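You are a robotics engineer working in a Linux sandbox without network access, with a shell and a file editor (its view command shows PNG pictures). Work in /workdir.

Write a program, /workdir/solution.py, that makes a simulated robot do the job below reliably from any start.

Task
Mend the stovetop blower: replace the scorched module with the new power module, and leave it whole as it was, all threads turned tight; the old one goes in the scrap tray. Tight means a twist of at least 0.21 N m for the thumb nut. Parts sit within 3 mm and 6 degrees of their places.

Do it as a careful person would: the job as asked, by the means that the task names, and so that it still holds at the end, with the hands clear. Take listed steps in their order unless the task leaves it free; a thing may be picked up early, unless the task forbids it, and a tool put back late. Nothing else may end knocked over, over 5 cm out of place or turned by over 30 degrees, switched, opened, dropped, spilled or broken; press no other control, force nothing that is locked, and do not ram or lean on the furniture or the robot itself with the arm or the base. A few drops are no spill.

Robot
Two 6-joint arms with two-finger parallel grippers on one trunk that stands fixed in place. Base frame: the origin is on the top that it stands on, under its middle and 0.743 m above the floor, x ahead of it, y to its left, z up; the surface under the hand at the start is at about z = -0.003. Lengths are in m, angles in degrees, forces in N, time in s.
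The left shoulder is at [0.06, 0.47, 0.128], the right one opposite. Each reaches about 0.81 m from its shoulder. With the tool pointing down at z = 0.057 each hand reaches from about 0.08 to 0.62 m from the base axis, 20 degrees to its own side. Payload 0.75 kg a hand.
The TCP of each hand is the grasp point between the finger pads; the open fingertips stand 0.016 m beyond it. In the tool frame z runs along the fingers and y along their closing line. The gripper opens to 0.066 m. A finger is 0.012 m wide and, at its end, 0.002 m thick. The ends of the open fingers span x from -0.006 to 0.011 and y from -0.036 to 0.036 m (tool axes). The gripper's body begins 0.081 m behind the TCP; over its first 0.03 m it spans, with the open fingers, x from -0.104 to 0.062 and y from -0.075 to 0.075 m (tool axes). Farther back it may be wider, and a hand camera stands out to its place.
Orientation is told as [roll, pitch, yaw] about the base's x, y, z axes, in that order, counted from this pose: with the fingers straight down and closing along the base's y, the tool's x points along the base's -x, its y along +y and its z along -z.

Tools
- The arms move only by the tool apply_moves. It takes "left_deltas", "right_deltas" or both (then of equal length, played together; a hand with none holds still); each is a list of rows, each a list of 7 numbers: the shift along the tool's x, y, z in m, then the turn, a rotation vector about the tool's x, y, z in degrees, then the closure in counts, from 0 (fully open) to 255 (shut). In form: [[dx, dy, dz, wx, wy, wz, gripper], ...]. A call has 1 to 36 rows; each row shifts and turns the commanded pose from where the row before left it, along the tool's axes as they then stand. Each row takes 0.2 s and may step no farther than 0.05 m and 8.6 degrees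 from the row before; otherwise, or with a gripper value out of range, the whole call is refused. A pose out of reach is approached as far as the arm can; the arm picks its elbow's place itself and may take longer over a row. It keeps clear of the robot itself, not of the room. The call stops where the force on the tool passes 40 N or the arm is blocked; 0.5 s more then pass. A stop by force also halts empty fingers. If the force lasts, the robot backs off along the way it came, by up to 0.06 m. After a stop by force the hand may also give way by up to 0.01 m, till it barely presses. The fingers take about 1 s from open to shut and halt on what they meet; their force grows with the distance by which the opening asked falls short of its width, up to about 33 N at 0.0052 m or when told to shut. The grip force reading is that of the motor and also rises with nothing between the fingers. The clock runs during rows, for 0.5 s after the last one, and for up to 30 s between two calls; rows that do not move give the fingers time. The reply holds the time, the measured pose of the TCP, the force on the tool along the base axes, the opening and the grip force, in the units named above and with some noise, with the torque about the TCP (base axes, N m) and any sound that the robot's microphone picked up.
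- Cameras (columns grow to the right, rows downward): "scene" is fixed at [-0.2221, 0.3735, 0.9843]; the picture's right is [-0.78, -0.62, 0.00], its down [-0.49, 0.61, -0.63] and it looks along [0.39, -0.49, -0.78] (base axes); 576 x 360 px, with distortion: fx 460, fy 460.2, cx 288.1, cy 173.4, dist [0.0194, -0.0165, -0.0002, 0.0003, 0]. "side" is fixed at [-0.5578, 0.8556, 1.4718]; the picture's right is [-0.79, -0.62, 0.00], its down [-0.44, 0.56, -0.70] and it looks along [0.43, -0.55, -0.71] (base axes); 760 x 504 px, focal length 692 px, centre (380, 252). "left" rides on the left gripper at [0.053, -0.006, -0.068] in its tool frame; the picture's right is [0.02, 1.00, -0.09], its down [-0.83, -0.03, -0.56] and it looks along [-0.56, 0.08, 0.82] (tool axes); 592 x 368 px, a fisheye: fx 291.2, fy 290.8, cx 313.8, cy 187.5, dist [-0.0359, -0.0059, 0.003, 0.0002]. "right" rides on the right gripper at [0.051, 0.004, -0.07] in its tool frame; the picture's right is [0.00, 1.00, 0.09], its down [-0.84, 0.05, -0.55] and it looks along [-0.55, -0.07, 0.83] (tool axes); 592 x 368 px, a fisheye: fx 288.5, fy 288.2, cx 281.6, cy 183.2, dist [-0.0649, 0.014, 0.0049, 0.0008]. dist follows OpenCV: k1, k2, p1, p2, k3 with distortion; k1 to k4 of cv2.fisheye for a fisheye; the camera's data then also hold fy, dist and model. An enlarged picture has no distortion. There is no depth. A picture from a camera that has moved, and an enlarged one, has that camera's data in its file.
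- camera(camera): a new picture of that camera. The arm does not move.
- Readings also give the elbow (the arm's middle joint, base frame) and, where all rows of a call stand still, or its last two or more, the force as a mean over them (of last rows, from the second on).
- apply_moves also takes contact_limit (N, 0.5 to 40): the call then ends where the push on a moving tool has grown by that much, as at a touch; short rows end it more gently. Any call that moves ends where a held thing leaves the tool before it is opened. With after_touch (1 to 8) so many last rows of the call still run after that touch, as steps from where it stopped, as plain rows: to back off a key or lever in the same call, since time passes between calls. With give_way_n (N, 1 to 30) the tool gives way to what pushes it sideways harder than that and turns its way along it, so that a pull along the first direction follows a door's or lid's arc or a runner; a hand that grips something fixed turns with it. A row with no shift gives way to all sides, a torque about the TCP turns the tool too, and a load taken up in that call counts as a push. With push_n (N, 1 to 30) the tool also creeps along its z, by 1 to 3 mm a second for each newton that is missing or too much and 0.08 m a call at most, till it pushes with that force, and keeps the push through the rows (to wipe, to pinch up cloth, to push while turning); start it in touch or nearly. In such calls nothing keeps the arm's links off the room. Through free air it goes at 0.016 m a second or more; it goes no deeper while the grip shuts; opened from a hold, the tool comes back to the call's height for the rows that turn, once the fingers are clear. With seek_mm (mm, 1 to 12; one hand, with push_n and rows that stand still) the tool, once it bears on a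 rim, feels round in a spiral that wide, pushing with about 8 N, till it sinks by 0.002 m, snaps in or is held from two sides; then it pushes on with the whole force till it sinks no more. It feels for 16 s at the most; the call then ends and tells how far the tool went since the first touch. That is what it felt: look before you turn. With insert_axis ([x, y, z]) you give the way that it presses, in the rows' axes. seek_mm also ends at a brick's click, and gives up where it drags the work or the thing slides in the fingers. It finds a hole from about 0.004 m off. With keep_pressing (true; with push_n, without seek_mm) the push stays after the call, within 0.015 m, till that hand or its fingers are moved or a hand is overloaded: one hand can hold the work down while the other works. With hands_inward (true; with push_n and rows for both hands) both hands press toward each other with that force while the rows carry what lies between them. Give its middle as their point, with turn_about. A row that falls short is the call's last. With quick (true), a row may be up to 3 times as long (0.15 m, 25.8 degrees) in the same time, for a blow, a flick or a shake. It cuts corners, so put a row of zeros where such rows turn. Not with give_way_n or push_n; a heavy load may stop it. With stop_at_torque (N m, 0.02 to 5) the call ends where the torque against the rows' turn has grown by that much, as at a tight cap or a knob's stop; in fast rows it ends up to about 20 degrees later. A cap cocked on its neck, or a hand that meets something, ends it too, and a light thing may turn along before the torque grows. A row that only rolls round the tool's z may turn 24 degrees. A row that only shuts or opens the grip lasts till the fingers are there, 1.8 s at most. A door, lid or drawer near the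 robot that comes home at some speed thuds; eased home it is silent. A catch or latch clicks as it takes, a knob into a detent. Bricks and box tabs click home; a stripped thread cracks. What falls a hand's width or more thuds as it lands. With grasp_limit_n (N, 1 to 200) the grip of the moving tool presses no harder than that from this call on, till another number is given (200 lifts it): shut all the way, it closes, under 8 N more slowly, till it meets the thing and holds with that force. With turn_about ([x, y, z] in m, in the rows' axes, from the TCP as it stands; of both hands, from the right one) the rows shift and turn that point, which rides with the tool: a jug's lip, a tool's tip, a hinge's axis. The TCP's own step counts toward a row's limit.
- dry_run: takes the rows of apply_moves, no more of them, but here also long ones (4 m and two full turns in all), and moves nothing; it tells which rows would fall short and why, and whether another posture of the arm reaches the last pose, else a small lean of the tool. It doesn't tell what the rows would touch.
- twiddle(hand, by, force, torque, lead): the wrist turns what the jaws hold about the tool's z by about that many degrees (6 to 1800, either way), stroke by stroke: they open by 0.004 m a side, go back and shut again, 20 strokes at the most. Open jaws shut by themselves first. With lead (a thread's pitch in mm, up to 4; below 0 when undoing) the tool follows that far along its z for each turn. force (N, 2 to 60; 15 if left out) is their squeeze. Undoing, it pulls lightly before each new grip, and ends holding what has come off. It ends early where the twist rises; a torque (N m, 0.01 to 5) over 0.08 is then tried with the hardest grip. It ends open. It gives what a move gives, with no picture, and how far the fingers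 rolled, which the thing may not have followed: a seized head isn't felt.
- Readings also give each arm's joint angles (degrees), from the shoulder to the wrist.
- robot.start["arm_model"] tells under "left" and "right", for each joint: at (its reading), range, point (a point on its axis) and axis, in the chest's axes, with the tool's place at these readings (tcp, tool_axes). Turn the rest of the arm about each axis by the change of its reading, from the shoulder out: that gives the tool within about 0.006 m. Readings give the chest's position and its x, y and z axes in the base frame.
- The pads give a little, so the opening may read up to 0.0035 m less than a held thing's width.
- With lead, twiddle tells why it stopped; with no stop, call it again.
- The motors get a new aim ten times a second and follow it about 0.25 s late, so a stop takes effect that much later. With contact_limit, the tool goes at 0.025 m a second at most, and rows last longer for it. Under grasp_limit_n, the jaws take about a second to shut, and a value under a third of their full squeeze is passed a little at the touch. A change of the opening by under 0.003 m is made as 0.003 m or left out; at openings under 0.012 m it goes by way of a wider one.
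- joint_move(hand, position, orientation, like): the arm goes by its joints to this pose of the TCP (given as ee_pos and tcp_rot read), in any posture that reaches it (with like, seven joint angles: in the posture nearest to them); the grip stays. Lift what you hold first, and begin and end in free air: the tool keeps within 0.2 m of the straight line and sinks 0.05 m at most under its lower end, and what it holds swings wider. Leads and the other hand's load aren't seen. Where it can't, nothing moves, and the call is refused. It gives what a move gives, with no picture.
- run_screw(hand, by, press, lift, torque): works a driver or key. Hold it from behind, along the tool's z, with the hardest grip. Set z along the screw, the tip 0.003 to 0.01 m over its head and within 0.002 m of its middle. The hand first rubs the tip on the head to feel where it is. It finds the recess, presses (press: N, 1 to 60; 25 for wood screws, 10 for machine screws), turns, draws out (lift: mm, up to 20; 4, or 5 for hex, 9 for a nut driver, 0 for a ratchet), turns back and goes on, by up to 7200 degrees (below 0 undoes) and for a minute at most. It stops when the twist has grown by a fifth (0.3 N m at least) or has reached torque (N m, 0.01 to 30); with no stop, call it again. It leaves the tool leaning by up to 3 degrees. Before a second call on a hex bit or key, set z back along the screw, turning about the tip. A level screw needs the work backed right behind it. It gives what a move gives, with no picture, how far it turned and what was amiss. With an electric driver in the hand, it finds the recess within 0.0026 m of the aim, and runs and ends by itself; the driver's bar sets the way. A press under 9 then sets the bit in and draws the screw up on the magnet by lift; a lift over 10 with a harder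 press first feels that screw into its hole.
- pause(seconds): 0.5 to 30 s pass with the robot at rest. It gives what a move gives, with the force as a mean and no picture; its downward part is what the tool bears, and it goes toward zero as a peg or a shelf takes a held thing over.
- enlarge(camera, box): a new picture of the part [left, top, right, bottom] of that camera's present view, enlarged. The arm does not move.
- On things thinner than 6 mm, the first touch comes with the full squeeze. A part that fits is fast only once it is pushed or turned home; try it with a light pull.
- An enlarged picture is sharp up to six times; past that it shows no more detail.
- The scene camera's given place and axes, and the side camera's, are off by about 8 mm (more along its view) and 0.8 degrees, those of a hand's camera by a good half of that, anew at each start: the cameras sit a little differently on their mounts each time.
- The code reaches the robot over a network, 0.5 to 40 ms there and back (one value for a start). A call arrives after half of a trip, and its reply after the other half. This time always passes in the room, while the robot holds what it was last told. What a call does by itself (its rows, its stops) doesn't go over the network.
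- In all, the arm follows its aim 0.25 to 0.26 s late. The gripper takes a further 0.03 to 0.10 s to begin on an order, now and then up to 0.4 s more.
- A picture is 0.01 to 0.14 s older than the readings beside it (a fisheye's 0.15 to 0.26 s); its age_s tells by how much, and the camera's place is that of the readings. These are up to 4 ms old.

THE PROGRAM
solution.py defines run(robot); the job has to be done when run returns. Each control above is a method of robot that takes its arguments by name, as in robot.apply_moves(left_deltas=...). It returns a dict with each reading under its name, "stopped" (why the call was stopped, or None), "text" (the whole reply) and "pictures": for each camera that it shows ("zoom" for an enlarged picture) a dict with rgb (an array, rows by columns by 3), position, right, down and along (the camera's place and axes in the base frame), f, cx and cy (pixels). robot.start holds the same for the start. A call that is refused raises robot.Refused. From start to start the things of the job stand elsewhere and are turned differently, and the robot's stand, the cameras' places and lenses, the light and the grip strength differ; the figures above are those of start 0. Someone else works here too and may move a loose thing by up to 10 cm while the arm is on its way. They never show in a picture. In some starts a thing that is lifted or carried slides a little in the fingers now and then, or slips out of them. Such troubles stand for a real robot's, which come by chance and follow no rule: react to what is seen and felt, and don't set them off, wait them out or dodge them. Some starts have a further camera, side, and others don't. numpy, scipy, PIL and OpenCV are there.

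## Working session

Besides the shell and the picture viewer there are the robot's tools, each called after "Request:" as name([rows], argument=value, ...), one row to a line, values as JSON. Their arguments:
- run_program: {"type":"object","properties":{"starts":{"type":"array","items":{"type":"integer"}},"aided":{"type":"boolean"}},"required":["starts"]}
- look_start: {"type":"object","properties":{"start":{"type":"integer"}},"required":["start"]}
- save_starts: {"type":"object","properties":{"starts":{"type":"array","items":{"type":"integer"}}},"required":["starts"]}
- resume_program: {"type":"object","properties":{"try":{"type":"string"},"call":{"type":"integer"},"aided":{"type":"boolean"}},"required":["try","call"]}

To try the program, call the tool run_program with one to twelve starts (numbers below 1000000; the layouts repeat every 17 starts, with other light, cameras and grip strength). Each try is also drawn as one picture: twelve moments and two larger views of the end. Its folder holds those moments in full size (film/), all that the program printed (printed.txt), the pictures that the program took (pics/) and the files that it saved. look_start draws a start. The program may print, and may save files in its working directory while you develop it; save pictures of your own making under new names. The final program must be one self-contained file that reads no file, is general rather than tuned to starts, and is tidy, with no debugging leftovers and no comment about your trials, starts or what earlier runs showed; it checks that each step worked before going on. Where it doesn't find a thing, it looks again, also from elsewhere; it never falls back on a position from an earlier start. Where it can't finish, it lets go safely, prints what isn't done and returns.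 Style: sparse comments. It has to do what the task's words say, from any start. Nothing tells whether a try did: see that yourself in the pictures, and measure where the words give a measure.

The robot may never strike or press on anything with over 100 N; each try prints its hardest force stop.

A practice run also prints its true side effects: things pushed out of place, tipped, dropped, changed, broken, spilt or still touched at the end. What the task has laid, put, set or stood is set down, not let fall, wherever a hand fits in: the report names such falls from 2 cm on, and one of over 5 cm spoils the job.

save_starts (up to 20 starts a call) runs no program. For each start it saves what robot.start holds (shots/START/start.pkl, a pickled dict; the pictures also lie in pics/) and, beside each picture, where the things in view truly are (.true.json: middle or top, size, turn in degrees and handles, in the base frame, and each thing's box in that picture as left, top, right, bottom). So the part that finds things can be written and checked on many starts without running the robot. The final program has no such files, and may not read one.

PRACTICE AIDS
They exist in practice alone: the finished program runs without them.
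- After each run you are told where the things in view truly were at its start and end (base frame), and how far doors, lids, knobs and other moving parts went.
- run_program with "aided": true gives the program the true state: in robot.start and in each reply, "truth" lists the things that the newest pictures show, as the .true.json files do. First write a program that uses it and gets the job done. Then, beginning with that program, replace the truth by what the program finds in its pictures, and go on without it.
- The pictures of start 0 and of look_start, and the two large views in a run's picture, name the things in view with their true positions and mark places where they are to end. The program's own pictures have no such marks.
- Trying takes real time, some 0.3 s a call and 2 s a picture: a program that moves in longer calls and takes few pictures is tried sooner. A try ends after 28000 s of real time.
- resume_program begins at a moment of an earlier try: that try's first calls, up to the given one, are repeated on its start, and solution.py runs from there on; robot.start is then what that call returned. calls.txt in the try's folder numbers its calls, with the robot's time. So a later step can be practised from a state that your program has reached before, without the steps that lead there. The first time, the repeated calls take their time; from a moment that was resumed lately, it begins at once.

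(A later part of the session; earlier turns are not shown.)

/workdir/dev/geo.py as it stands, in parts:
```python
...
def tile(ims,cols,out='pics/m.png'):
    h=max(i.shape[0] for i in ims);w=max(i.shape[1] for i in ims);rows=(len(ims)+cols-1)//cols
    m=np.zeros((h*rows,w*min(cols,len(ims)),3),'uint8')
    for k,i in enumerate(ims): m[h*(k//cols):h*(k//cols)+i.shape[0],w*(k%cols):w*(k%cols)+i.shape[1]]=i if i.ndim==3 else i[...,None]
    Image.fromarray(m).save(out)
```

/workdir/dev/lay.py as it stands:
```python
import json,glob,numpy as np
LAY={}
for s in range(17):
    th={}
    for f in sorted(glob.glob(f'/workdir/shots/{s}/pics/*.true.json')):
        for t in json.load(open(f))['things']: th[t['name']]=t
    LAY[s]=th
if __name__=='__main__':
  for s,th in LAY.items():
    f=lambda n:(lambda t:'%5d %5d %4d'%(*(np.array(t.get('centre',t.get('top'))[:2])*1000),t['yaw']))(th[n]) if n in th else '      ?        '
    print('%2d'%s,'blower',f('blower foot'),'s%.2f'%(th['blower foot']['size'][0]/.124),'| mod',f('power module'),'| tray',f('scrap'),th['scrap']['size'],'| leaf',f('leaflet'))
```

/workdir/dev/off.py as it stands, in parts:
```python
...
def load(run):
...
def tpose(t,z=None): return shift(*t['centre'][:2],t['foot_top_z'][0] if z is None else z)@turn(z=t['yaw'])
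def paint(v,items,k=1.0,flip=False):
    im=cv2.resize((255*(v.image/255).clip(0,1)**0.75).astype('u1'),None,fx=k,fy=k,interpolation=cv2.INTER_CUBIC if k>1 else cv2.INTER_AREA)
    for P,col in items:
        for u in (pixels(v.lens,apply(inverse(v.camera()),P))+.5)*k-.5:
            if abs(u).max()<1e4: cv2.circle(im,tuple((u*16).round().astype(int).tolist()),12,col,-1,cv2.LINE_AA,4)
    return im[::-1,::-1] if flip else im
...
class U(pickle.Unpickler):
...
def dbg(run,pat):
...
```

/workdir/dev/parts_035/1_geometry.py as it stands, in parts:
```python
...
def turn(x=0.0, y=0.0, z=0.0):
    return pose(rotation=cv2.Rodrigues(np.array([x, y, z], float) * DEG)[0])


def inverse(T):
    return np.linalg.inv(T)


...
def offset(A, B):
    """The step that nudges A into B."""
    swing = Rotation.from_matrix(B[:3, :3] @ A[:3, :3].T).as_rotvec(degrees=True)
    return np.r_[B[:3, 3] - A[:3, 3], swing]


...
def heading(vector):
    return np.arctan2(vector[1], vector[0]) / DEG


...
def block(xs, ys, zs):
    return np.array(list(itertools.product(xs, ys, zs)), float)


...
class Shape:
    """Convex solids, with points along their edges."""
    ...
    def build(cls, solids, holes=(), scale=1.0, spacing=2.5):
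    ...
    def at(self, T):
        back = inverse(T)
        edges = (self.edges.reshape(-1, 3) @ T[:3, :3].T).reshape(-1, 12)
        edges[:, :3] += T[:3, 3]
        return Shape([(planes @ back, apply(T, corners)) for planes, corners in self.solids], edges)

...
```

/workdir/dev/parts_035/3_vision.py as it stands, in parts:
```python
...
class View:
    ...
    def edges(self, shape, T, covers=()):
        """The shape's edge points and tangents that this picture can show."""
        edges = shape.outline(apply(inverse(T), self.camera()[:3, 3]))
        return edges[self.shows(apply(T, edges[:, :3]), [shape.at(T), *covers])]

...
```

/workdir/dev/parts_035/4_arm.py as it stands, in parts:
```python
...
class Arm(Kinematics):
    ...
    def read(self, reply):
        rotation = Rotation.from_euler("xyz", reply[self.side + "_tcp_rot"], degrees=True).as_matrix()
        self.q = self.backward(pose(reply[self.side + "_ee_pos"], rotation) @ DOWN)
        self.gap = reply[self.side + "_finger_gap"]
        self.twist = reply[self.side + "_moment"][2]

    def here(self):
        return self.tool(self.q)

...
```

```bash
cd /workdir; cat dev/parts/8_work.py; cat build.sh
```

```text
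# ---------------------------------------------------------------- handling

# where the fingertips go (mm), the hand's turns, the widths to be felt (mm), the squeeze (N) and the weight (kg)
Grip = namedtuple("Grip", "point spins widths squeeze load")
GRIP = {"nut": Grip((0, 0, 3.2), range(0, 360, 30), (25,), 15, 0),
        "bracket": Grip((0, -4, 12), (270, 90), (28, 22), 200, 0.15),
        "sink": Grip((0, 0, 19), (0, 180), (50, 38), 200, 0.15),
        "copper": Grip((0, 0, 2), (0, 180), (40, 8), 200, 0.3),
        "module": Grip((0, 0, 5.5), (0, 90, 180, 270), (40,), 25, 0)}
# leans of the hand (degrees), each with the clearance that it has to gain (mm)
LEANS = {sign * lean: cost for lean, cost in ((0, 0), (8, 2.4), (16, 4.8), (25, 7.5), (35, 11), (45, 11.5)) for sign in (1, -1)}
PITCH, THREAD = MM, 6.5 * MM
# how far a part may be seen off its seat: sideways and in height (mm), and turned (degrees)
LEEWAY = {"nut": (3, 10, 180), "bracket": (2.5, 4, 5), "sink": (2.5, 4, 5), "copper": (2.5, 4.5, 5), "module": (1.2, 3, 5)}
# depths (mm) at which a part is checked on its way down the studs
ENTRY = {"nut": (2.2,), "bracket": (2.2, 9), "sink": (2.2, 9, 16), "copper": (2.2, 9)}
SPIRAL = [(0, 0), (0, 0), (1, 0), (-1, 0), (0, 1), (0, -1), (1.3, 1.3), (-1.3, -1.3), (1.3, -1.3), (-1.3, 1.3)]


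def width(bench, thing):
    return GRIP[thing.kind].widths[0] * bench.scale * MM


def opening(bench, thing):
    return min(OPEN, width(bench, thing) + (0.009 if thing.kind == "nut" and thing.carrier else 0.018))


def back(thing):
    return shift(z=-0.036 if thing.kind == "nut" else -0.055)


def holds(arm, thing):
    widths = np.array(GRIP[thing.kind].widths) * arm.bench.scale * MM
    return abs(arm.gap - widths).min() < 4.5 * MM and arm.closure == 255


def grips(bench, thing):
    """Tool poses in the thing's frame, each with a cost for being awkward."""
    def grip(point, angle, spin, lean, depth):
        hand = turn(x=-angle) @ turn(z=spin) @ DOWN @ turn(y=lean) @ shift(z=depth * MM) @ inverse(PAD)
        return pose(np.array(point) * bench.scale * MM) @ hand

    usual, tumble, options = GRIP[thing.kind], tumble_of(thing, thing.here()), []
    for lean, spin in itertools.product(LEANS, () if tumble else usual.spins):
        blinded = (thing.kind, spin) == ("bracket", 90)
        options.append((LEANS[lean] + 7 * blinded, grip(usual.point, 0, spin, lean, -9 * blinded - 3 * (abs(lean) > 30))))
    if tumble or thing.kind == "bracket":
        angle, pivot, spins, _ = tumble or TUMBLES["bracket"][0]
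        options += [(12 * (not tumble) + LEANS[lean] / 4, grip(pivot, angle, spin, lean, 3))
                    for lean in LEANS for spin in spins if spin % 180 or not lean]
    return [(cost * MM, T) for cost, T in options if PALM.at(T).clearance([thing.shape], AMPLE) > 2 * MM
            and fingers(opening(bench, thing)).at(T).clearance([thing.shape], AMPLE) > MM]


def seats(bench, thing):
    yaws = range(0, 360, SYMMETRY[thing.kind]) if thing.kind in ("nut", "module") else [0]
    return [bench.foot.here() @ thing.seat @ turn(z=yaw) for yaw in yaws]


def perches(bench, thing):
    """The copper plate waits on the heat sink, where it is easier to take up again."""
    sink = bench.named("heat sink")
    return [sink.here() @ shift(z=sink.shape.high[2]) @ turn(z=yaw) for yaw in (0, 180) if thing.kind == "copper"]


def stud_top(bench):
    return bench.foot.here()[2, 3] + STUD_TOP * bench.scale * MM


def on_blower(bench, T):
    return length(T[:2, 3] - bench.foot.here()[:2, 3]) < 0.06 and T[2, 3] > bench.table + 0.05


def lift(bench, T):
    """How far a thing at T has to rise to be free."""
    return stud_top(bench) - T[2, 3] + 0.018 if on_blower(bench, T) else 0.04


def parking(arms, thing, angle=0):
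    """Free places on the table that these arms can reach, the handiest first."""
    bench, cell = arms[0].bench, 0.004
    free = np.ones((400, 400), "u1")
    free[:187] = 0
    kept = [other.body() for other in bench.things if other.kind in ("foot", "tray", "module") and other is not thing]
    kept += [other.shape.at(other.berth) for other in bench.things if other.berth is not None and other is not thing]
    for bodies, margin in ((bench.bodies([thing]), 1), (kept, 9)):
        for _, corners in Shape.union(bodies).solids:
            outline = cv2.convexHull((corners[:, 1::-1] / cell + 200).astype("i4"))
            cv2.polylines(cv2.fillConvexPoly(free, outline, 0), [outline], True, 0, margin)
    distance = cv2.distanceTransform(free, cv2.DIST_L2, 5) * cell
    spots = np.mgrid[0:0.47:0.02, -0.36:0.37:0.02].reshape(2, -1).T
    reach = np.array([length(spots - arm.shoulder[:2]) for arm in arms])
    effort = 0.3 * length(spots - bench.foot.here()[:2, 3]) + (abs(reach - 0.33).max(0) - 0.07).clip(0)
    effort += 1.5 * cv2.dilate(distance, np.ones((25, 25)))[tuple((spots / cell + 200).astype(int).T)]
    effort += 0 if thing.berth is None else 10 * length(spots - thing.berth[:2, 3])
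    rest, places = lying(bench, thing, angle), []
    for yaw in range(0, 360, 15 if thing.kind in ("sink", "copper") else 30):
        prints = spots[:, None] + apply(turn(z=yaw) @ rest, thing.shape.edges[::5, :3])[:, :2]
        space = distance[tuple((prints / cell + 200).astype(int).T)].min(0)
        cost = effort + np.maximum(8 * (0.03 - space), 2 * (space - 0.03))
        usable = (space > 0.014) & ((reach > 0.19) & (reach < 0.59)).all(0)
        places += [(cost[k], shift(*spots[k]) @ turn(z=yaw) @ rest) for k in np.flatnonzero(usable)]
    return [T for _, T in sorted(places, key=lambda place: place[0])[:1200]]


def room_at(arm, thing, T, grip, obstacles):
    tool = T @ grip
    if not arm.reaches(tool @ back(thing), raised(tool, lift(arm.bench, T))):
        return -1
    room = arm.room(tool, opening(arm.bench, thing), obstacles)
    return room if room <= 0 else arm.room(tool @ back(thing), opening(arm.bench, thing), obstacles, room)


def best_place(arm, thing, grip, places):
    obstacles, best = arm.obstacles([thing]), (-1, None)
    for T in places:
        best = best_of([best, (room_at(arm, thing, T, grip, obstacles), T)])
        if best[0] >= AMPLE - MM:
            break
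    return best


def best_grip(arm, thing, places):
    """The merit and the grip that leaves the hand most room, both here and at one of the places."""
    def merit(room, cost):
        return room - cost - AMPLE * (room < 4.5 * MM) if room > MM else -1

    obstacles, best = arm.obstacles([thing]), (-1, None)
    for cost, grip in grips(arm.bench, thing):
        room = room_at(arm, thing, thing.here(), grip, obstacles) if AMPLE - cost > best[0] else -1
        if merit(room, cost) > best[0]:
            best = best_of([best, (merit(min(room, best_place(arm, thing, grip, places)[0]), cost), grip)])
    note("grip", thing.name, best[0] * 1e3)
    return best


def allot(arm, parts):
    """Reserves a place on the table for each part, going back on a choice that leaves no room for the rest."""
    if not parts:
        return True
    part, done = parts[0], False
    places = parking([arm], part)
    for _ in range(8):
        merit, grip = best_grip(arm, part, places)
        if merit < 5 * MM:
            break
        berth = best_place(arm, part, grip, places)[1]
        part.place(berth)
        done = allot(arm, parts[1:])
        part.carrier, part.local, part.berth = arm.bench.foot, part.seat, berth if done else None
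        if done:
            break
        places = [T for T in places if length((T - berth)[:2, 3]) > 0.035]
    return done


def approach(arm, thing, choose):
    """Brings the open hand over a thing, following it if it has been moved; gives the grip and the view."""
    bench = arm.bench
    arm.spread(opening(bench, thing))
    for _ in range(4):
        grip, expected = choose(), thing.here()
        if grip is None:
            raise Trouble(f"the hand can't get at the {thing.name}")
        arm.travel(expected @ grip @ back(thing))
        view = look(arm, thing)
        if not view:
            search(bench, thing.carrier or thing)
        elif length(offset(expected, thing.here()) * [1, 1, 1, MM, MM, MM]) < 0.008:
            return grip, view
    raise Trouble(f"the {thing.name} doesn't stay in place")


def feel_top(arm, thing, tips):
    """Touches a part from above with the fingers half shut; gives how much higher it is than it was seen."""
    top = apply(thing.here(), [0, 0, thing.shape.high[2]])[2]
    arm.jaws(width(arm.bench, thing) / 2)
    arm.align(PAD, raised(tips, top - tips[2, 3]), 5 * MM, 2 * MM)
    arm.touch_down(5 * MM)
    error = fingers(arm.gap).at(arm.here()).low[2] - top
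    note("felt", thing.name, error * 1e3, (arm.bench.foot.here()[2, 3] + error - arm.bench.table) * 1e3)
    arm.move(raised(arm.here(), 0.015), 0.004, free=False)
    arm.jaws(opening(arm.bench, thing))
    return np.clip(error, -4 * MM, 4 * MM)


def close_on(arm, thing, tips, slack):
    """Shuts the fingertips there, or higher up if they go deeper than slack or catch what lies below."""
    higher = 0
    for _ in range(6):
        arm.align(PAD, raised(tips, higher), 0, MM)
        higher += 0.5 * MM
        if (arm.here() @ PAD - tips)[2, 3] > -slack:
            arm.jaws(0, GRIP[thing.kind].squeeze)
            note("closed", thing.name, (arm.gap - width(arm.bench, thing)) * 1e3, offset(tips, arm.here() @ PAD) * [1e3, 1e3, 1e3, 1, 1, 1])
            if arm.gap < width(arm.bench, thing) + 4.5 * MM:
                return
            arm.jaws(opening(arm.bench, thing))
            higher += MM


def pick(arm, thing, places):
    grip, _ = approach(arm, thing, lambda: best_grip(arm, thing, places)[1])
    origin = thing.here()
    tips, slack = origin @ grip @ PAD, 2 * MM
    if thing.kind == "copper" and thing.carrier:
        # the module beneath is just as wide, so the fingertips have to stay above it
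        corner = tips[2, 3] - fingers(arm.gap).at(origin @ grip).low[2]
        tips, slack = raised(tips, feel_top(arm, thing, tips) + corner + 0.4 * MM), 1.4 * MM
    close_on(arm, thing, tips, slack)
    grip = inverse(origin) @ arm.here()
    take_up(arm, thing)
    if (thing.local @ grip @ PAD - PAD)[2, 3] > 4.5 * MM and not on_blower(arm.bench, origin):
        set_down(arm, thing, [origin])
        raise Trouble(f"the {thing.name} has slid in the fingers")


def take_up(arm, thing):
    if not holds(arm, thing):
        thing.lost = True
        raise Trouble(f"the fingers missed the {thing.name}")
    thing.place(thing.here(), arm)
    arm.load = GRIP[thing.kind].load
    arm.move(raised(arm.here(), lift(arm.bench, thing.here())), 0.004, free=False)
    check_load(arm, thing)


def check_load(arm, thing):
    """Makes sure that the thing is still held, and measures how it sits in the fingers."""
    if not holds(arm, thing):
        raise Trouble(f"the {thing.name} has slipped out")
    if not look(arm, thing, 0.012) and not look(arm, thing, 0.03, 0.8):
        raise Trouble(f"the {thing.name} has shifted in the fingers")


def let_go(arm, thing):
    arm.jaws(opening(arm.bench, thing))
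    arm.load = 0
    arm.move(arm.here() @ back(thing), 0.008)


def lower(arm, thing, T):
    arm.move(raised(T, 4 * MM) @ inverse(thing.local), 0.004, free=False)
    arm.touch_down((thing.here() - T)[2, 3])


def bring(arm, thing, places):
    """Holds a thing over one of the places, which it gives."""
    room, T = best_place(arm, thing, inverse(thing.local), places)
    if room <= 0:
        raise Trouble(f"there is no room to put the {thing.name} down")
    arm.travel(raised(T, lift(arm.bench, T)) @ inverse(thing.local))
    check_load(arm, thing)
    return T


def set_down(arm, thing, places):
    bench = arm.bench
    if thing.carrier is not arm:
        pick(arm, thing, places)
    place = bring(arm, thing, places)
    lower(arm, thing, place)
    thing.place(thing.here())
    thing.berth, thing.lost = None, True
    let_go(arm, thing)
    topples = place[2, :3] @ lying(bench, thing)[2, :3] < 0.98
    if topples or not look(arm, thing):
        search(bench, thing)
    thing.lost = False


def can_carry(arm, thing, places, least=4 * MM):
    bench = arm.bench
    if not places or arm is not bench.main and any(on_blower(bench, T) and arm.span(T) > REACH
                                                   for T in (thing.here(), places[0])):
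        return False
    if thing.carrier in bench.arms:
        return thing.carrier is arm and best_place(arm, thing, inverse(thing.local), places)[0] > 0
    return best_grip(arm, thing, places)[0] > least


def relay(bench, thing, taker, places, least):
    """Moves a thing to where the taker can carry it on to one of the places; tells whether a hand could do so."""
    def handy(T):
        return any(room_at(taker, thing, T, grip, obstacles) > 8 * MM for grip in onward)

    obstacles, tumble = taker.obstacles([thing]), tumble_of(thing, thing.here())
    fitting = (grip for _, grip in grips(bench, thing) if best_place(taker, thing, grip, places)[0] > 6 * MM)
    onward = list(itertools.islice(fitting, 2))
    for giver in (taker.partner, taker):
        stops = list(itertools.islice(filter(handy, parking([giver, taker], thing, tumble.angle if tumble else 0)), 150))
        if can_carry(giver, thing, stops, least):
            set_down(giver, thing, stops)
            return True
    return False


def make_room(bench, thing):
    """Moves the nearest loose part aside if no hand can get at a thing."""
    def distance(other, T=None):
        centre = apply(other.here() if T is None else T, other.shape.centre)
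        return length((centre - spot)[:2]) - other.shape.radius

    spot = thing.body().centre
    if any(can_carry(arm, thing, [thing.here()]) for arm in bench.arms):
        return
    near = [other for other in bench.carried_by(None) if other.kind in ("bracket", "sink", "nut") and other is not thing
            and distance(other) < 0.09 and other.body().clearance(bench.bodies([other, thing]), AMPLE) > 3 * MM]
    for other, arm in itertools.product(sorted(near, key=distance), (bench.main, bench.main.partner)):
        stops = [T for T in parking([arm], other) if distance(other, T) > 0.11]
        if can_carry(arm, other, stops):
            return set_down(arm, other, stops)


def porter(bench, thing, places):
    """The arm that takes a thing to one of the places; if neither can, the thing or a neighbour is moved first."""
    taker = bench.arm_for(places[0])
    for least in (4 * MM, 4 * MM, 4 * MM, -10 * MM, -1):
        for arm in sorted(bench.arms, key=lambda arm: max(arm.span(thing.here()), arm.span(places[0]))):
            if can_carry(arm, thing, places, least):
                return arm
        if not relay(bench, thing, taker, places, least):
            make_room(bench, thing)
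    return thing.carrier if thing.carrier in bench.arms else taker


def set_right(bench, thing):
    """Tips a part that has tumbled back onto its proper face."""
    for _ in range(4):
        tumble = tumble_of(thing, thing.here())
        if not tumble:
            return
        places = parking([bench.arm_for(thing.here())], thing, tumble.release)[:240]
        set_down(porter(bench, thing, places), thing, places)
    raise Trouble(f"the {thing.name} lies on the wrong face")


def sight_blower(arm, thing):
    """Measures the blower past the held part, for which the long parts have to step aside."""
    foot, start = arm.bench.foot, arm.here()
    if thing.kind in ("copper", "sink"):
        sides = [pose(y * foot.here()[:3, 1]) @ start for y in (-0.06, 0.06)]
        arm.travel(max(sides, key=lambda T: arm.room(T, arm.gap, arm.obstacles()) - 0.01 * arm.span(T)))
    if not look(arm, foot):
        search(arm.bench, foot)
        raise Trouble("the blower has moved")
    if thing.kind in ("copper", "sink"):
        bring(arm, thing, seats(arm.bench, thing))


def thread_on(arm, thing, goal):
    """Feels for the studs with the part's holes; once one hole has gone on, it swings the other about it."""
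    def depths():
        return stud_top(bench) - apply(thing.here(), holes)[:, 2]

    def sinks(depth):
        arm.dip(depth + 2.8 * MM - depths().mean(), free=False)
        check_load(arm, thing)
        note("entry", 0, 0, depths() * 1e3, offset(goal, thing.here()) * [1e3, 1e3, 1e3, 1, 1, 1])
        return depths().min() > depth

    bench = arm.bench
    holes = np.array([[-1, 0, 0], [1, 0, 0]]) * STUD_X * bench.scale * MM * (thing.kind != "nut")
    mouths = [shift(1.2 * MM * x, 1.2 * MM * y, stud_top(bench) - goal[2, 3]) @ goal for x, y in SPIRAL]
    swings = [0, 1, -1, 2, -2]
    while mouths:
        mouth = mouths.pop(0)
        arm.align(thing.local, mouth, 3 * MM, 0.5 * MM, 0.004)
        if all(sinks(depth * MM) for depth in ENTRY[thing.kind]):
            return
        if np.ptp(depths()) > 5 * MM:
            hole = pose(holes[depths().argmax()])
            mouths[:0], swings = [mouth @ hole @ turn(z=swing) @ inverse(hole) for swing in swings], []
        arm.move(raised(arm.here(), depths().max() + 0.012), 0.004, free=False)
        check_load(arm, thing)
    raise Trouble(f"the {thing.name} doesn't go onto the studs")


def mount(arm, thing):
    bench = arm.bench
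    if thing.carrier is not arm:
        pick(arm, thing, seats(bench, thing))
    goal = inverse(bench.foot.here()) @ bring(arm, thing, seats(bench, thing))
    sight_blower(arm, thing)
    goal = bench.foot.here() @ goal
    if thing.kind == "module":
        arm.move(raised(goal, 0.016) @ inverse(thing.local), 0.006)
        check_load(arm, thing)
        arm.align(thing.local, raised(goal, 2 * MM), 3 * MM, 0.35 * MM, 0.004)
    else:
        thread_on(arm, thing, goal)
    if thing.kind in ("module", "nut"):
        arm.touch_down((thing.here() - goal)[2, 3] - THREAD * (thing.kind == "nut"))
    else:
        lower(arm, thing, goal)
    note("mounted", thing.name, offset(goal, thing.here()) * [1e3, 1e3, 1e3, 1, 1, 1])
    rise = thing.here()[2, 3] - goal[2, 3]
    if rise > 0.015:
        raise Trouble(f"the {thing.name} sticks on its way down")
    thing.carrier, thing.local = bench.foot, raised(thing.seat, rise * (thing.kind == "nut"))
    let_go(arm, thing)
    if not seated(arm, thing):
        raise Trouble(f"the {thing.name} isn't home in its seat")


def seated(arm, thing):
    """Looks whether a part on the blower is home; if not, it counts as a loose thing."""
    bench, view = arm.bench, look(arm, thing)
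    if not view:
        thing.lost = True
        keep_track(bench, bench.foot)
        raise Trouble("the blower has moved")
    miss, (aside, high, turned) = misfit(bench, view, thing), LEEWAY[thing.kind]
    if length(miss[:2]) < aside * MM and abs(miss[2]) < high * MM and length(miss[3:]) < turned:
        thing.local = raised(thing.seat, miss[2] * (thing.kind == "nut"))
    else:
        thing.place(bench.foot.here() @ nudge(thing.seat, miss))
    return thing.carrier is bench.foot
#!/bin/bash
# ./build.sh  -> practice build with harness ; ./build.sh final -> clean
cd /workdir; python3 - "$1" <<'P'
import glob,sys,re
s='\n\n\n'.join(open(f).read().strip('\n') for f in sorted(glob.glob('dev/parts/*.py')))+'\n'
if sys.argv[1]=='final': s=re.sub(r'(?m)^\s*note\(.*\n','',s)
else: s+=open('dev/debug.py').read()+(open('dev/'+sys.argv[1]+'.py').read() if sys.argv[1] else '')
compile(s,'solution.py','exec');open('solution.py','w').write(s);print(len(s.split('\n')),'lines')
P
```

```bash
cd /workdir; cat dev/debug.py; cat dev/off.py; cat dev/pv.py; cat dev/t6.py; cat dev/inject.py; ls runs; ls runs/036_start41/dbg | grep -v look | head -40
```

```text
# ---- practice harness
import pickle,os,time,traceback,copy,json
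np.set_printoptions(suppress=True,linewidth=200,precision=1)
class Rec:
    def __init__(s,r,n): s.r=r;s.n=n;s.start=r.start;s.Refused=r.Refused;s.clock=0
    def __getattr__(s,k):
        def f(**kw):
            s.n+=1;x=getattr(s.r,k)(**kw);s.clock=x.get('clock',s.clock);s.last=x
            ex=[l for l in x['text'].split('\n') if k in('apply_moves','joint_move') and not l.startswith(('clock','left_','right_','chest','left joints','right joints','stops so far'))]
            if ex or x['stopped']: note('!!',x['stopped'],ex)
            return x
        return f
LOG=open('log.txt','w');REC=None;JOB=None;os.makedirs('dbg',exist_ok=True)
def dump(name,extra=None):
    JOB.mishaps=None
    for a in JOB.bench.arms: a.robot=None
    try:
        with open(name,'wb') as f: P(f).dump((JOB,extra))
    finally:
        JOB.mishaps=(Trouble,REC.Refused,ValueError,IndexError,cv2.error)
        for a in JOB.bench.arms: a.robot=REC
class P(pickle.Pickler):
    def persistent_id(s,o):
        if (isinstance(o,type) or type(o).__name__=='function') and globals().get(o.__name__) is o: return o.__name__
        if isinstance(o,Shape) and hasattr(o,'key'): return o.key
class U(pickle.Unpickler):
    def persistent_load(s,k): return globals()[k] if isinstance(k,str) else model(*k)
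_model=model
def model(*a):
    m=_model(*a);m.key=a;return m
def _vs(v):
    d=dict(v.__dict__);d.pop('image');d['lens']={k:x for k,x in dict(v.lens).items()};return d
def _vl(v,d):
    v.__dict__.update(d)
View.__getstate__=_vs
def _as(a):
    d=dict(a.__dict__);d['lens']=dict(a.lens,rgb=np.zeros((368,592,0)));return d
Arm.__getstate__=_as
def note(*a,show=None):
    f=lambda x:'%.2f'%x if isinstance(x,(float,np.floating)) else '['+' '.join('%.1f'%v for v in x.ravel())+']' if isinstance(x,np.ndarray) else str(x)
    print(REC.n,*map(f,a),file=LOG,flush=True)
    if show:
        v,shape,covers,T=show;im=(255*(v.image/255).clip(0,1)**0.75).astype('u1')
        if T is not None:
          for u in pixels(v.lens,apply(inverse(v.camera())@T,v.edges(shape,T,covers)[:,:3])): cv2.circle(im,tuple((u*16).round().astype(int).tolist()),12,(0,255,0),-1,cv2.LINE_AA,4)
        cv2.putText(im,' '.join([str(REC.n),*map(f,a[:3])]),(5,22),0,.7,(255,255,0),2);k=f'dbg/{REC.n:04d}_{a[0]}'
        cv2.imwrite(k+'.jpg',im[...,::-1]);dump(k+'.pkl',(v,a[1],T))
_cal=calibrate
def calibrate(arm,views,*a):
    dump(f'dbg/{REC.n:04d}_calib.pkl',(views,a));return _cal(arm,views,*a)
_scan=scan
def scan(*a):
    V=_scan(*a);dump(f'dbg/{REC.n:04d}_scan.pkl',V);return V
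_perform=Job.perform
def perform(s,action,subject):
    dump(f'dbg/{REC.n:04d}_step.pkl');note('=====',action.__name__,getattr(subject,'name',''),int(REC.clock),int(time.time()-T0));return _perform(s,action,subject)
Job.perform=perform
_note=note
def note(*a,**k):
    _note(*a,**k)
    if a[0]=='AGAIN' and not isinstance(a[1],Trouble): _note(traceback.format_exc())
T0=time.time()
def run(robot):
    global REC,JOB
    R=os.environ.get('RES') or (open('/workdir/dev/resume.txt').read().strip() if robot.start['clock']>0.5 else '')
    REC=Rec(robot,int(R.split('/')[-1].split('_')[0]) if R else 0)
    if R:
        JOB=U(open(R,'rb')).load()[0]
        for a in JOB.bench.arms: a.robot=REC
    else: JOB=Job(REC)
    try: JOB.work();print(REC.n,'calls',int(time.time()-T0),'s')
    except Exception as e:
        note(traceback.format_exc());print('CRASHED at',REC.n,repr(e))
import glob,pickle,sys,time
from PIL import Image
for f in sorted(glob.glob('/workdir/dev/parts/*.py')): exec(compile(open(f).read(),f,'exec'))
np.set_printoptions(suppress=True,linewidth=200)
def load(run):
    d=sorted(glob.glob('/workdir/runs/'+run))[-1];P=pickle.load(open(d+'/pics.pkl','rb'));A={k:Kinematics(k) for k in('left','right')};V=[];T={}
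    for k,a in A.items():
        s=[p['rgb'][:150].reshape(-1,3) for p in P if p['cam']==k and p['tag']=='survey']
        a.white=np.ones(3,'f4')
        if s: s=np.vstack(s).astype('f4');s=s[s.mean(1)>np.median(s.mean(1))];a.white=np.median(s/s.mean(1)[:,None],0)
    for p in P:
        for t in p['truth'] or []: T[t['name']]=t
        if p['cam'] in A:
            a=A[p['cam']];a.q=np.degrees(p['q']);a.gap=p['gap'];v=View(a,p);v.tag=p['tag'];v.truth={t['name']:t for t in p['truth'] or []};V.append(v)
    return A,V,T
def tpose(t,z=None): return shift(*t['centre'][:2],t['foot_top_z'][0] if z is None else z)@turn(z=t['yaw'])
def paint(v,items,k=1.0,flip=False):
    im=cv2.resize((255*(v.image/255).clip(0,1)**0.75).astype('u1'),None,fx=k,fy=k,interpolation=cv2.INTER_CUBIC if k>1 else cv2.INTER_AREA)
    for P,col in items:
        for u in (pixels(v.lens,apply(inverse(v.camera()),P))+.5)*k-.5:
            if abs(u).max()<1e4: cv2.circle(im,tuple((u*16).round().astype(int).tolist()),12,col,-1,cv2.LINE_AA,4)
    return im[::-1,::-1] if flip else im
def tile(ims,cols,out='/workdir/pics/m.png'):
    h=max(i.shape[0] for i in ims);w=max(i.shape[1] for i in ims);rows=(len(ims)+cols-1)//cols
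    m=np.zeros((h*rows,w*min(cols,len(ims)),3),'uint8')
    for k,i in enumerate(ims): m[h*(k//cols):h*(k//cols)+i.shape[0],w*(k%cols):w*(k%cols)+i.shape[1]]=i if i.ndim==3 else i[...,None]
    Image.fromarray(m).save(out)
RUNS=[d.split('/')[-1] for d in sorted(glob.glob('/workdir/runs/023_*'))]
def note(*a): pass
def note(*a,**k): pass
class U(pickle.Unpickler):
    def persistent_load(s,k): return globals().get(k,k) if isinstance(k,str) else cmodel(*k)
def _img(v):
    image=np.asarray(v.lens["rgb"],"f4")/v.arm.white;v.image=cv2.GaussianBlur(image*np.float32(130/max(np.percentile(image,80),15)),(0,0),0.8);return v
def dbg(run,pat):
    "yields (name, job, extra) with views restored"
    for d in sorted(glob.glob('/workdir/runs/'+run)):
      for f in sorted(glob.glob(d+'/dbg/'+pat+'*.pkl')):
        J,x=U(open(f,'rb')).load()
        for v in (x or ()):
            for w in (v if isinstance(v,list) else [v]):
                if isinstance(w,View): _img(w)
        yield d.split('start')[-1]+':'+f.split('/')[-1][:-4],J,x
import functools
cmodel=functools.lru_cache(None)(lambda *k:model(*k))
exec(open('off.py').read())
from lay import LAY
def draw(bench,txt='',extra=(),k=500):
    im=np.full((int(.72*k),int(1.15*k),3),255,'u1')
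    def P(c): return (np.c_[.575*k-c[:,1]*k,.62*k-c[:,0]*k]).astype('i4')
    for col,bs in (((0,0,0),bench.bodies()),((255,0,0),extra)):
      for b in bs:
        for _,c in b.solids: cv2.polylines(im,[cv2.convexHull(P(c))],True,col)
    cv2.putText(im,txt,(int(k*.9),20),0,.6,(0,0,255));return im
def true_leaf(k):
    t=LAY[k%17]['leaflet'];w,d,h=[1e3*v for v in t['size'][:3]] if len(t['size'])>2 else [1e3*t['size'][0],1e3*t['size'][1],280]
    return Shape.build([block((-w/2,w/2),(-d/2,d/2),(0,5))]).at(tpose(t))
exec(open('pv.py').read())
ims=[]
for s in (39,45,41,43,48,49):
    f=sorted(glob.glob(f'/workdir/runs/036_start{s}/dbg/*_step.pkl'))
    L=[l for l in open(f'/workdir/runs/036_start{s}/log.txt') if '===== unload' in l];n=int(L[0].split()[0])
    for nme,J,x in dbg(f'036_start{s}','%04d_step'%n):
        ims.append(draw(J.bench,str(s),[true_leaf(s)]))
tile(ims,2)

# ---- practice only: opens the jaws during some carries, to test the recovery
RNG=np.random.default_rng(int(os.getcwd().split('start')[-1])*7+int(os.getcwd().split('/')[-1][:3]));FUSE=[None];DROPS=[0];P_DROP=0.22;MAX_DROPS=3
_take=take_up
def take_up(arm,thing):
    FUSE[0]=None
    if RNG.random()<P_DROP and DROPS[0]<MAX_DROPS and arm.bench.outlook==0: FUSE[0]=int(RNG.integers(8,48))
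    _take(arm,thing)
_play=Arm.play
def play(s,rows,**k):
    held=s.bench.carried_by(s)
    if FUSE[0] is None or not held or s.closure!=255: return _play(s,rows,**k)
    if len(rows)<FUSE[0]:
        FUSE[0]-=len(rows);return _play(s,rows,**k)
    n=FUSE[0];FUSE[0]=None;DROPS[0]+=1
    _play(s,rows[:n]);_play(s,s.jaw_rows(min(OPEN,s.gap+.012),4));_play(s,s.jaw_rows(0,3));s.jump(s.q)
    note('INJECT',held[0].name,held[0].here()[:3,3]*1e3,s.gap*1e3);print('inject',REC.n,held[0].name,(held[0].here()[:3,3]*1e3).round())
    raise Trouble('injected')
Arm.play=play
_confirm=confirm
def confirm(bench,thing,T):
    r=_confirm(bench,thing,T)
    if thing.lost:
        tr=[t for t in REC.last.get('truth') or [] if 'centre' in t]
        if tr:
            c=thing.body().centre;t=min(tr,key=lambda t:length(np.array(t['centre'])-c));note('truth',r,t['name'],np.array(t['centre'])*1e3,np.array(t['size'])*1e3,'mine',c*1e3,thing.here()[2,:3]*10)
    return r
021_start17
021_start23
021_start28
021_start31
022_start18
022_start19
022_start21
022_start22
022_start24
022_start25
022_start26
022_start27
022_start29
022_start30
022_start32
022_start33
023_start34
023_start35
023_start36
023_start40
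023_start44
023_start45
023_start46
023_start48
028_start12
028_start16
028_start4
028_start8
028_start9
034_start18
034_start21
034_start22
034_start24
034_start25
034_start26
034_start27
034_start28
034_start29
034_start31
034_start32
034_start33
035_start136
035_start137
035_start138
035_start139
035_start140
035_start141
035_start142
035_start143
035_start144
035_start145
035_start146
035_start147
036_start34
036_start35
036_start36
036_start38
036_start39
036_start41
036_start43
036_start45
036_start46
036_start47
036_start48
036_start49
0000_step.pkl
0024_scan.pkl
0046_calib.pkl
0067_calib.pkl
0069_confirm.jpg
0069_confirm.pkl
0072_confirm.jpg
0072_confirm.pkl
0072_step.pkl
0076_misfit.jpg
0076_misfit.pkl
0090_misfit.jpg
0090_misfit.pkl
0093_misfit.jpg
0093_misfit.pkl
0096_misfit.jpg
0096_misfit.pkl
0099_misfit.jpg
0099_misfit.pkl
0102_misfit.jpg
0102_misfit.pkl
0113_misfit.jpg
0113_misfit.pkl
0116_misfit.jpg
0116_misfit.pkl
0119_misfit.jpg
0119_misfit.pkl
0122_misfit.jpg
0122_misfit.pkl
0125_misfit.jpg
0125_misfit.pkl
0128_misfit.jpg
0128_misfit.pkl
0131_misfit.jpg
0131_misfit.pkl
0134_misfit.jpg
0134_misfit.pkl
0156_step.pkl
0159_misfit.jpg
0159_misfit.pkl
```

```bash
cd /workdir/dev; cat lay.py; python3 - <<'E'
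exec(open('pv.py').read())
for k in range(17):
    t=LAY[k]['leaflet'];print(k,{a:b for a,b in t.items() if a in('centre','size','yaw','foot_top_z')})
E
ls ../runs/036*/dbg/*_scan.pkl; ls ../runs/03[45]*/dbg/*_scan.pkl 2>/dev/null | wc -l
```

```text
import json,glob,numpy as np
LAY={}
for s in range(17):
    th={}
    for f in sorted(glob.glob(f'/workdir/shots/{s}/pics/*.true.json')):
        for t in json.load(open(f))['things']: th[t['name']]=t
    LAY[s]=th
if __name__=='__main__':
  for s,th in LAY.items():
    f=lambda n:(lambda t:'%5d %5d %4d'%(*(np.array(t.get('centre',t.get('top'))[:2])*1000),t['yaw']))(th[n]) if n in th else '      ?        '
    print('%2d'%s,'blower',f('blower foot'),'s%.2f'%(th['blower foot']['size'][0]/.124),'| mod',f('power module'),'| tray',f('scrap'),th['scrap']['size'],'| leaf',f('leaflet'))
0 {'centre': [0.449, 0.2, 0.136], 'size': [0.441, 0.202, 0.279], 'yaw': -81.0, 'foot_top_z': [-0.003, 0.275]}
1 {'centre': [0.481, 0.306, 0.118], 'size': [0.398, 0.182, 0.251], 'yaw': -78.0, 'foot_top_z': [-0.008, 0.244]}
2 {'centre': [0.446, 0.212, 0.12], 'size': [0.392, 0.18, 0.248], 'yaw': -99.0, 'foot_top_z': [-0.004, 0.244]}
3 {'centre': [0.466, 0.385, 0.132], 'size': [0.437, 0.2, 0.276], 'yaw': -84.0, 'foot_top_z': [-0.006, 0.27]}
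4 {'centre': [0.386, 0.395, 0.132], 'size': [0.444, 0.203, 0.28], 'yaw': -106.0, 'foot_top_z': [-0.008, 0.272]}
5 {'centre': [0.447, 0.245, 0.127], 'size': [0.425, 0.195, 0.268], 'yaw': -97.0, 'foot_top_z': [-0.007, 0.261]}
6 {'centre': [0.462, 0.165, 0.121], 'size': [0.402, 0.184, 0.254], 'yaw': -95.0, 'foot_top_z': [-0.006, 0.248]}
7 {'centre': [0.398, 0.236, 0.123], 'size': [0.418, 0.191, 0.264], 'yaw': -94.0, 'foot_top_z': [-0.009, 0.255]}
8 {'centre': [0.362, 0.297, 0.133], 'size': [0.453, 0.208, 0.286], 'yaw': -78.0, 'foot_top_z': [-0.01, 0.276]}
9 {'centre': [0.326, 0.369, 0.12], 'size': [0.392, 0.18, 0.248], 'yaw': -76.0, 'foot_top_z': [-0.004, 0.243]}
10 {'centre': [0.421, 0.205, 0.123], 'size': [0.394, 0.181, 0.249], 'yaw': -103.0, 'foot_top_z': [-0.001, 0.247]}
11 {'centre': [0.46, 0.161, 0.135], 'size': [0.448, 0.205, 0.283], 'yaw': -97.0, 'foot_top_z': [-0.006, 0.277]}
12 {'centre': [0.39, 0.294, 0.133], 'size': [0.425, 0.195, 0.269], 'yaw': -91.0, 'foot_top_z': [-0.001, 0.267]}
13 {'centre': [0.339, 0.446, 0.12], 'size': [0.398, 0.182, 0.251], 'yaw': -83.0, 'foot_top_z': [-0.006, 0.245]}
14 {'centre': [0.382, 0.276, 0.14], 'size': [0.451, 0.207, 0.285], 'yaw': -96.0, 'foot_top_z': [-0.003, 0.282]}
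15 {'centre': [0.394, 0.283, 0.129], 'size': [0.417, 0.191, 0.263], 'yaw': -91.0, 'foot_top_z': [-0.003, 0.26]}
16 {'centre': [0.446, 0.29, 0.139], 'size': [0.443, 0.203, 0.28], 'yaw': -86.0, 'foot_top_z': [-0.001, 0.279]}
../runs/036_start36/dbg/0024_scan.pkl
../runs/036_start36/dbg/0796_scan.pkl
../runs/036_start36/dbg/0884_scan.pkl
../runs/036_start36/dbg/0970_scan.pkl
../runs/036_start36/dbg/1057_scan.pkl
../runs/036_start36/dbg/1150_scan.pkl
../runs/036_start36/dbg/1238_scan.pkl
../runs/036_start39/dbg/0024_scan.pkl
../runs/036_start41/dbg/0024_scan.pkl
../runs/036_start41/dbg/0819_scan.pkl
../runs/036_start43/dbg/0024_scan.pkl
../runs/036_start43/dbg/0505_scan.pkl
../runs/036_start45/dbg/0024_scan.pkl
../runs/036_start45/dbg/0275_scan.pkl
../runs/036_start45/dbg/0364_scan.pkl
../runs/036_start45/dbg/0457_scan.pkl
../runs/036_start45/dbg/0545_scan.pkl
../runs/036_start45/dbg/0636_scan.pkl
../runs/036_start47/dbg/0024_scan.pkl
../runs/036_start48/dbg/0024_scan.pkl
../runs/036_start48/dbg/0426_scan.pkl
../runs/036_start48/dbg/0495_scan.pkl
../runs/036_start48/dbg/0566_scan.pkl
../runs/036_start48/dbg/0637_scan.pkl
../runs/036_start48/dbg/0706_scan.pkl
../runs/036_start48/dbg/0779_scan.pkl
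../runs/036_start48/dbg/0849_scan.pkl
../runs/036_start49/dbg/0024_scan.pkl
0
```

```bash
cd /workdir/dev; python3 - <<'E'
exec(open('pv.py').read())
for n,J,V in dbg('036_start41','0024_scan'):
    tile([paint(v,[],0.8) for v in V],3)
E
```

```text
(no output)
```

View /workdir/pics/m.png

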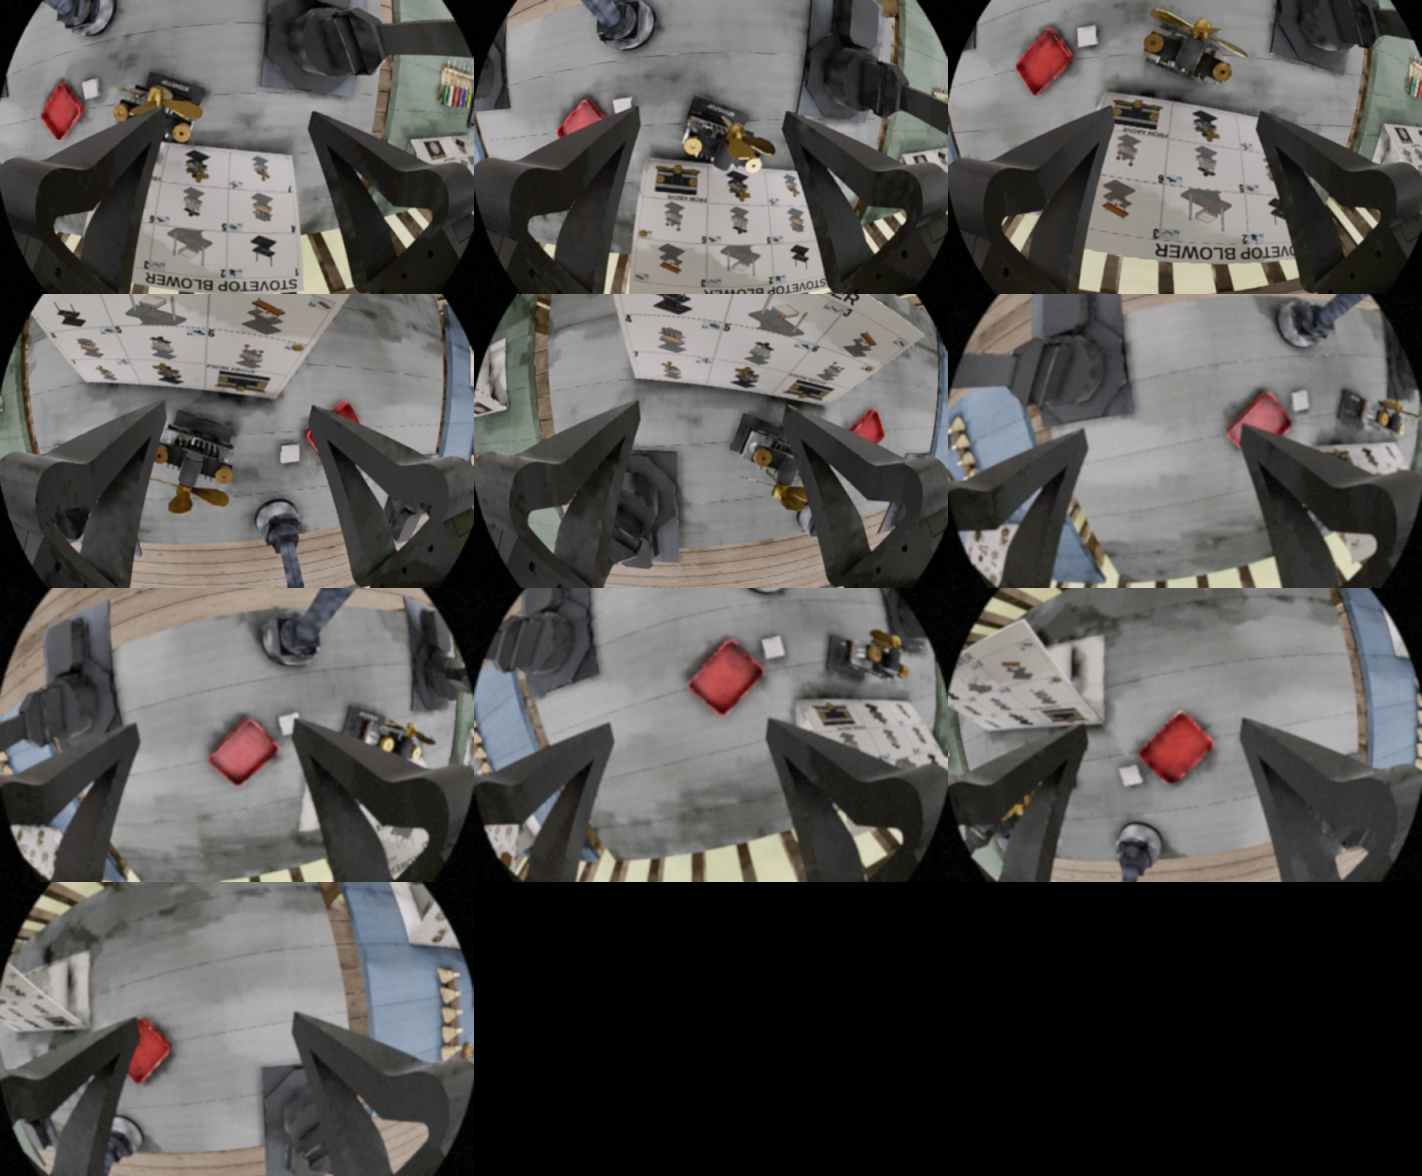

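```bash
cd /workdir/dev; cat > leafdata.py <<'E'
exec(open('pv.py').read())
def cases():
    for s in (36,39,41,43,45,47,48,49):
        (_,J0,V),=list(dbg(f'036_start{s}','0024_scan'))
        f=sorted(glob.glob(f'/workdir/runs/036_start{s}/dbg/*_step.pkl'))[1]
        J,_=U(open(f,'rb')).load()
        A={a.side:a for a in J.bench.arms}
        for v in V: v.arm=A[v.arm.side]
        t=LAY[s%17]['blower foot']
        W=J.bench.foot.here()@inverse(tpose(t))
        if abs(heading(W[:2,0]))>90: W=J.bench.foot.here()@turn(z=180)@inverse(tpose(t))
        yield s,J.bench,V,W
E
python3 - <<'E'
exec(open('leafdata.py').read())
ims=[]
for s,b,V,W in cases():
    print(s,offset(np.eye(4),W)*[1e3,1e3,1e3,1,1,1])
    if s in (41,48):
        t=LAY[s%17]['leaflet'];w,d,h=[1e3*v for v in t['size']]
        sh=Shape.build([np.vstack([block((-w/2,w/2),(-d/2,d/2),[0]),block((-w/2,w/2),[d/2],[h])])],spacing=8).at(W@tpose(t))
        ims+=[paint(V[k],[(sh.edges[:,:3],(0,255,0))],1) for k in (2,4,8)]
tile(ims,3)
E
```

```text
36 [ 4.26688906  0.26823559 -0.77388463  0.          0.         -0.42151499]
39 [9.10737981 1.21530452 1.97179617 0.         0.         0.4356127 ]
41 [ 0.40379483 -1.03070937  3.37059976  0.          0.          0.09679683]
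43 [ 6.85300681  0.77000645 -0.78255378  0.          0.         -0.29629089]
45 [ 2.63088298 -0.87501395  1.01990613  0.          0.         -0.82137908]
47 [-8.01795783  0.00781584  0.60265903  0.          0.         -0.20114612]
48 [-4.78742318  0.82863189 -1.40056315  0.          0.          0.29199392]
49 [-7.27447847  3.25080572 -1.59735654  0.          0.          0.89559385]
```

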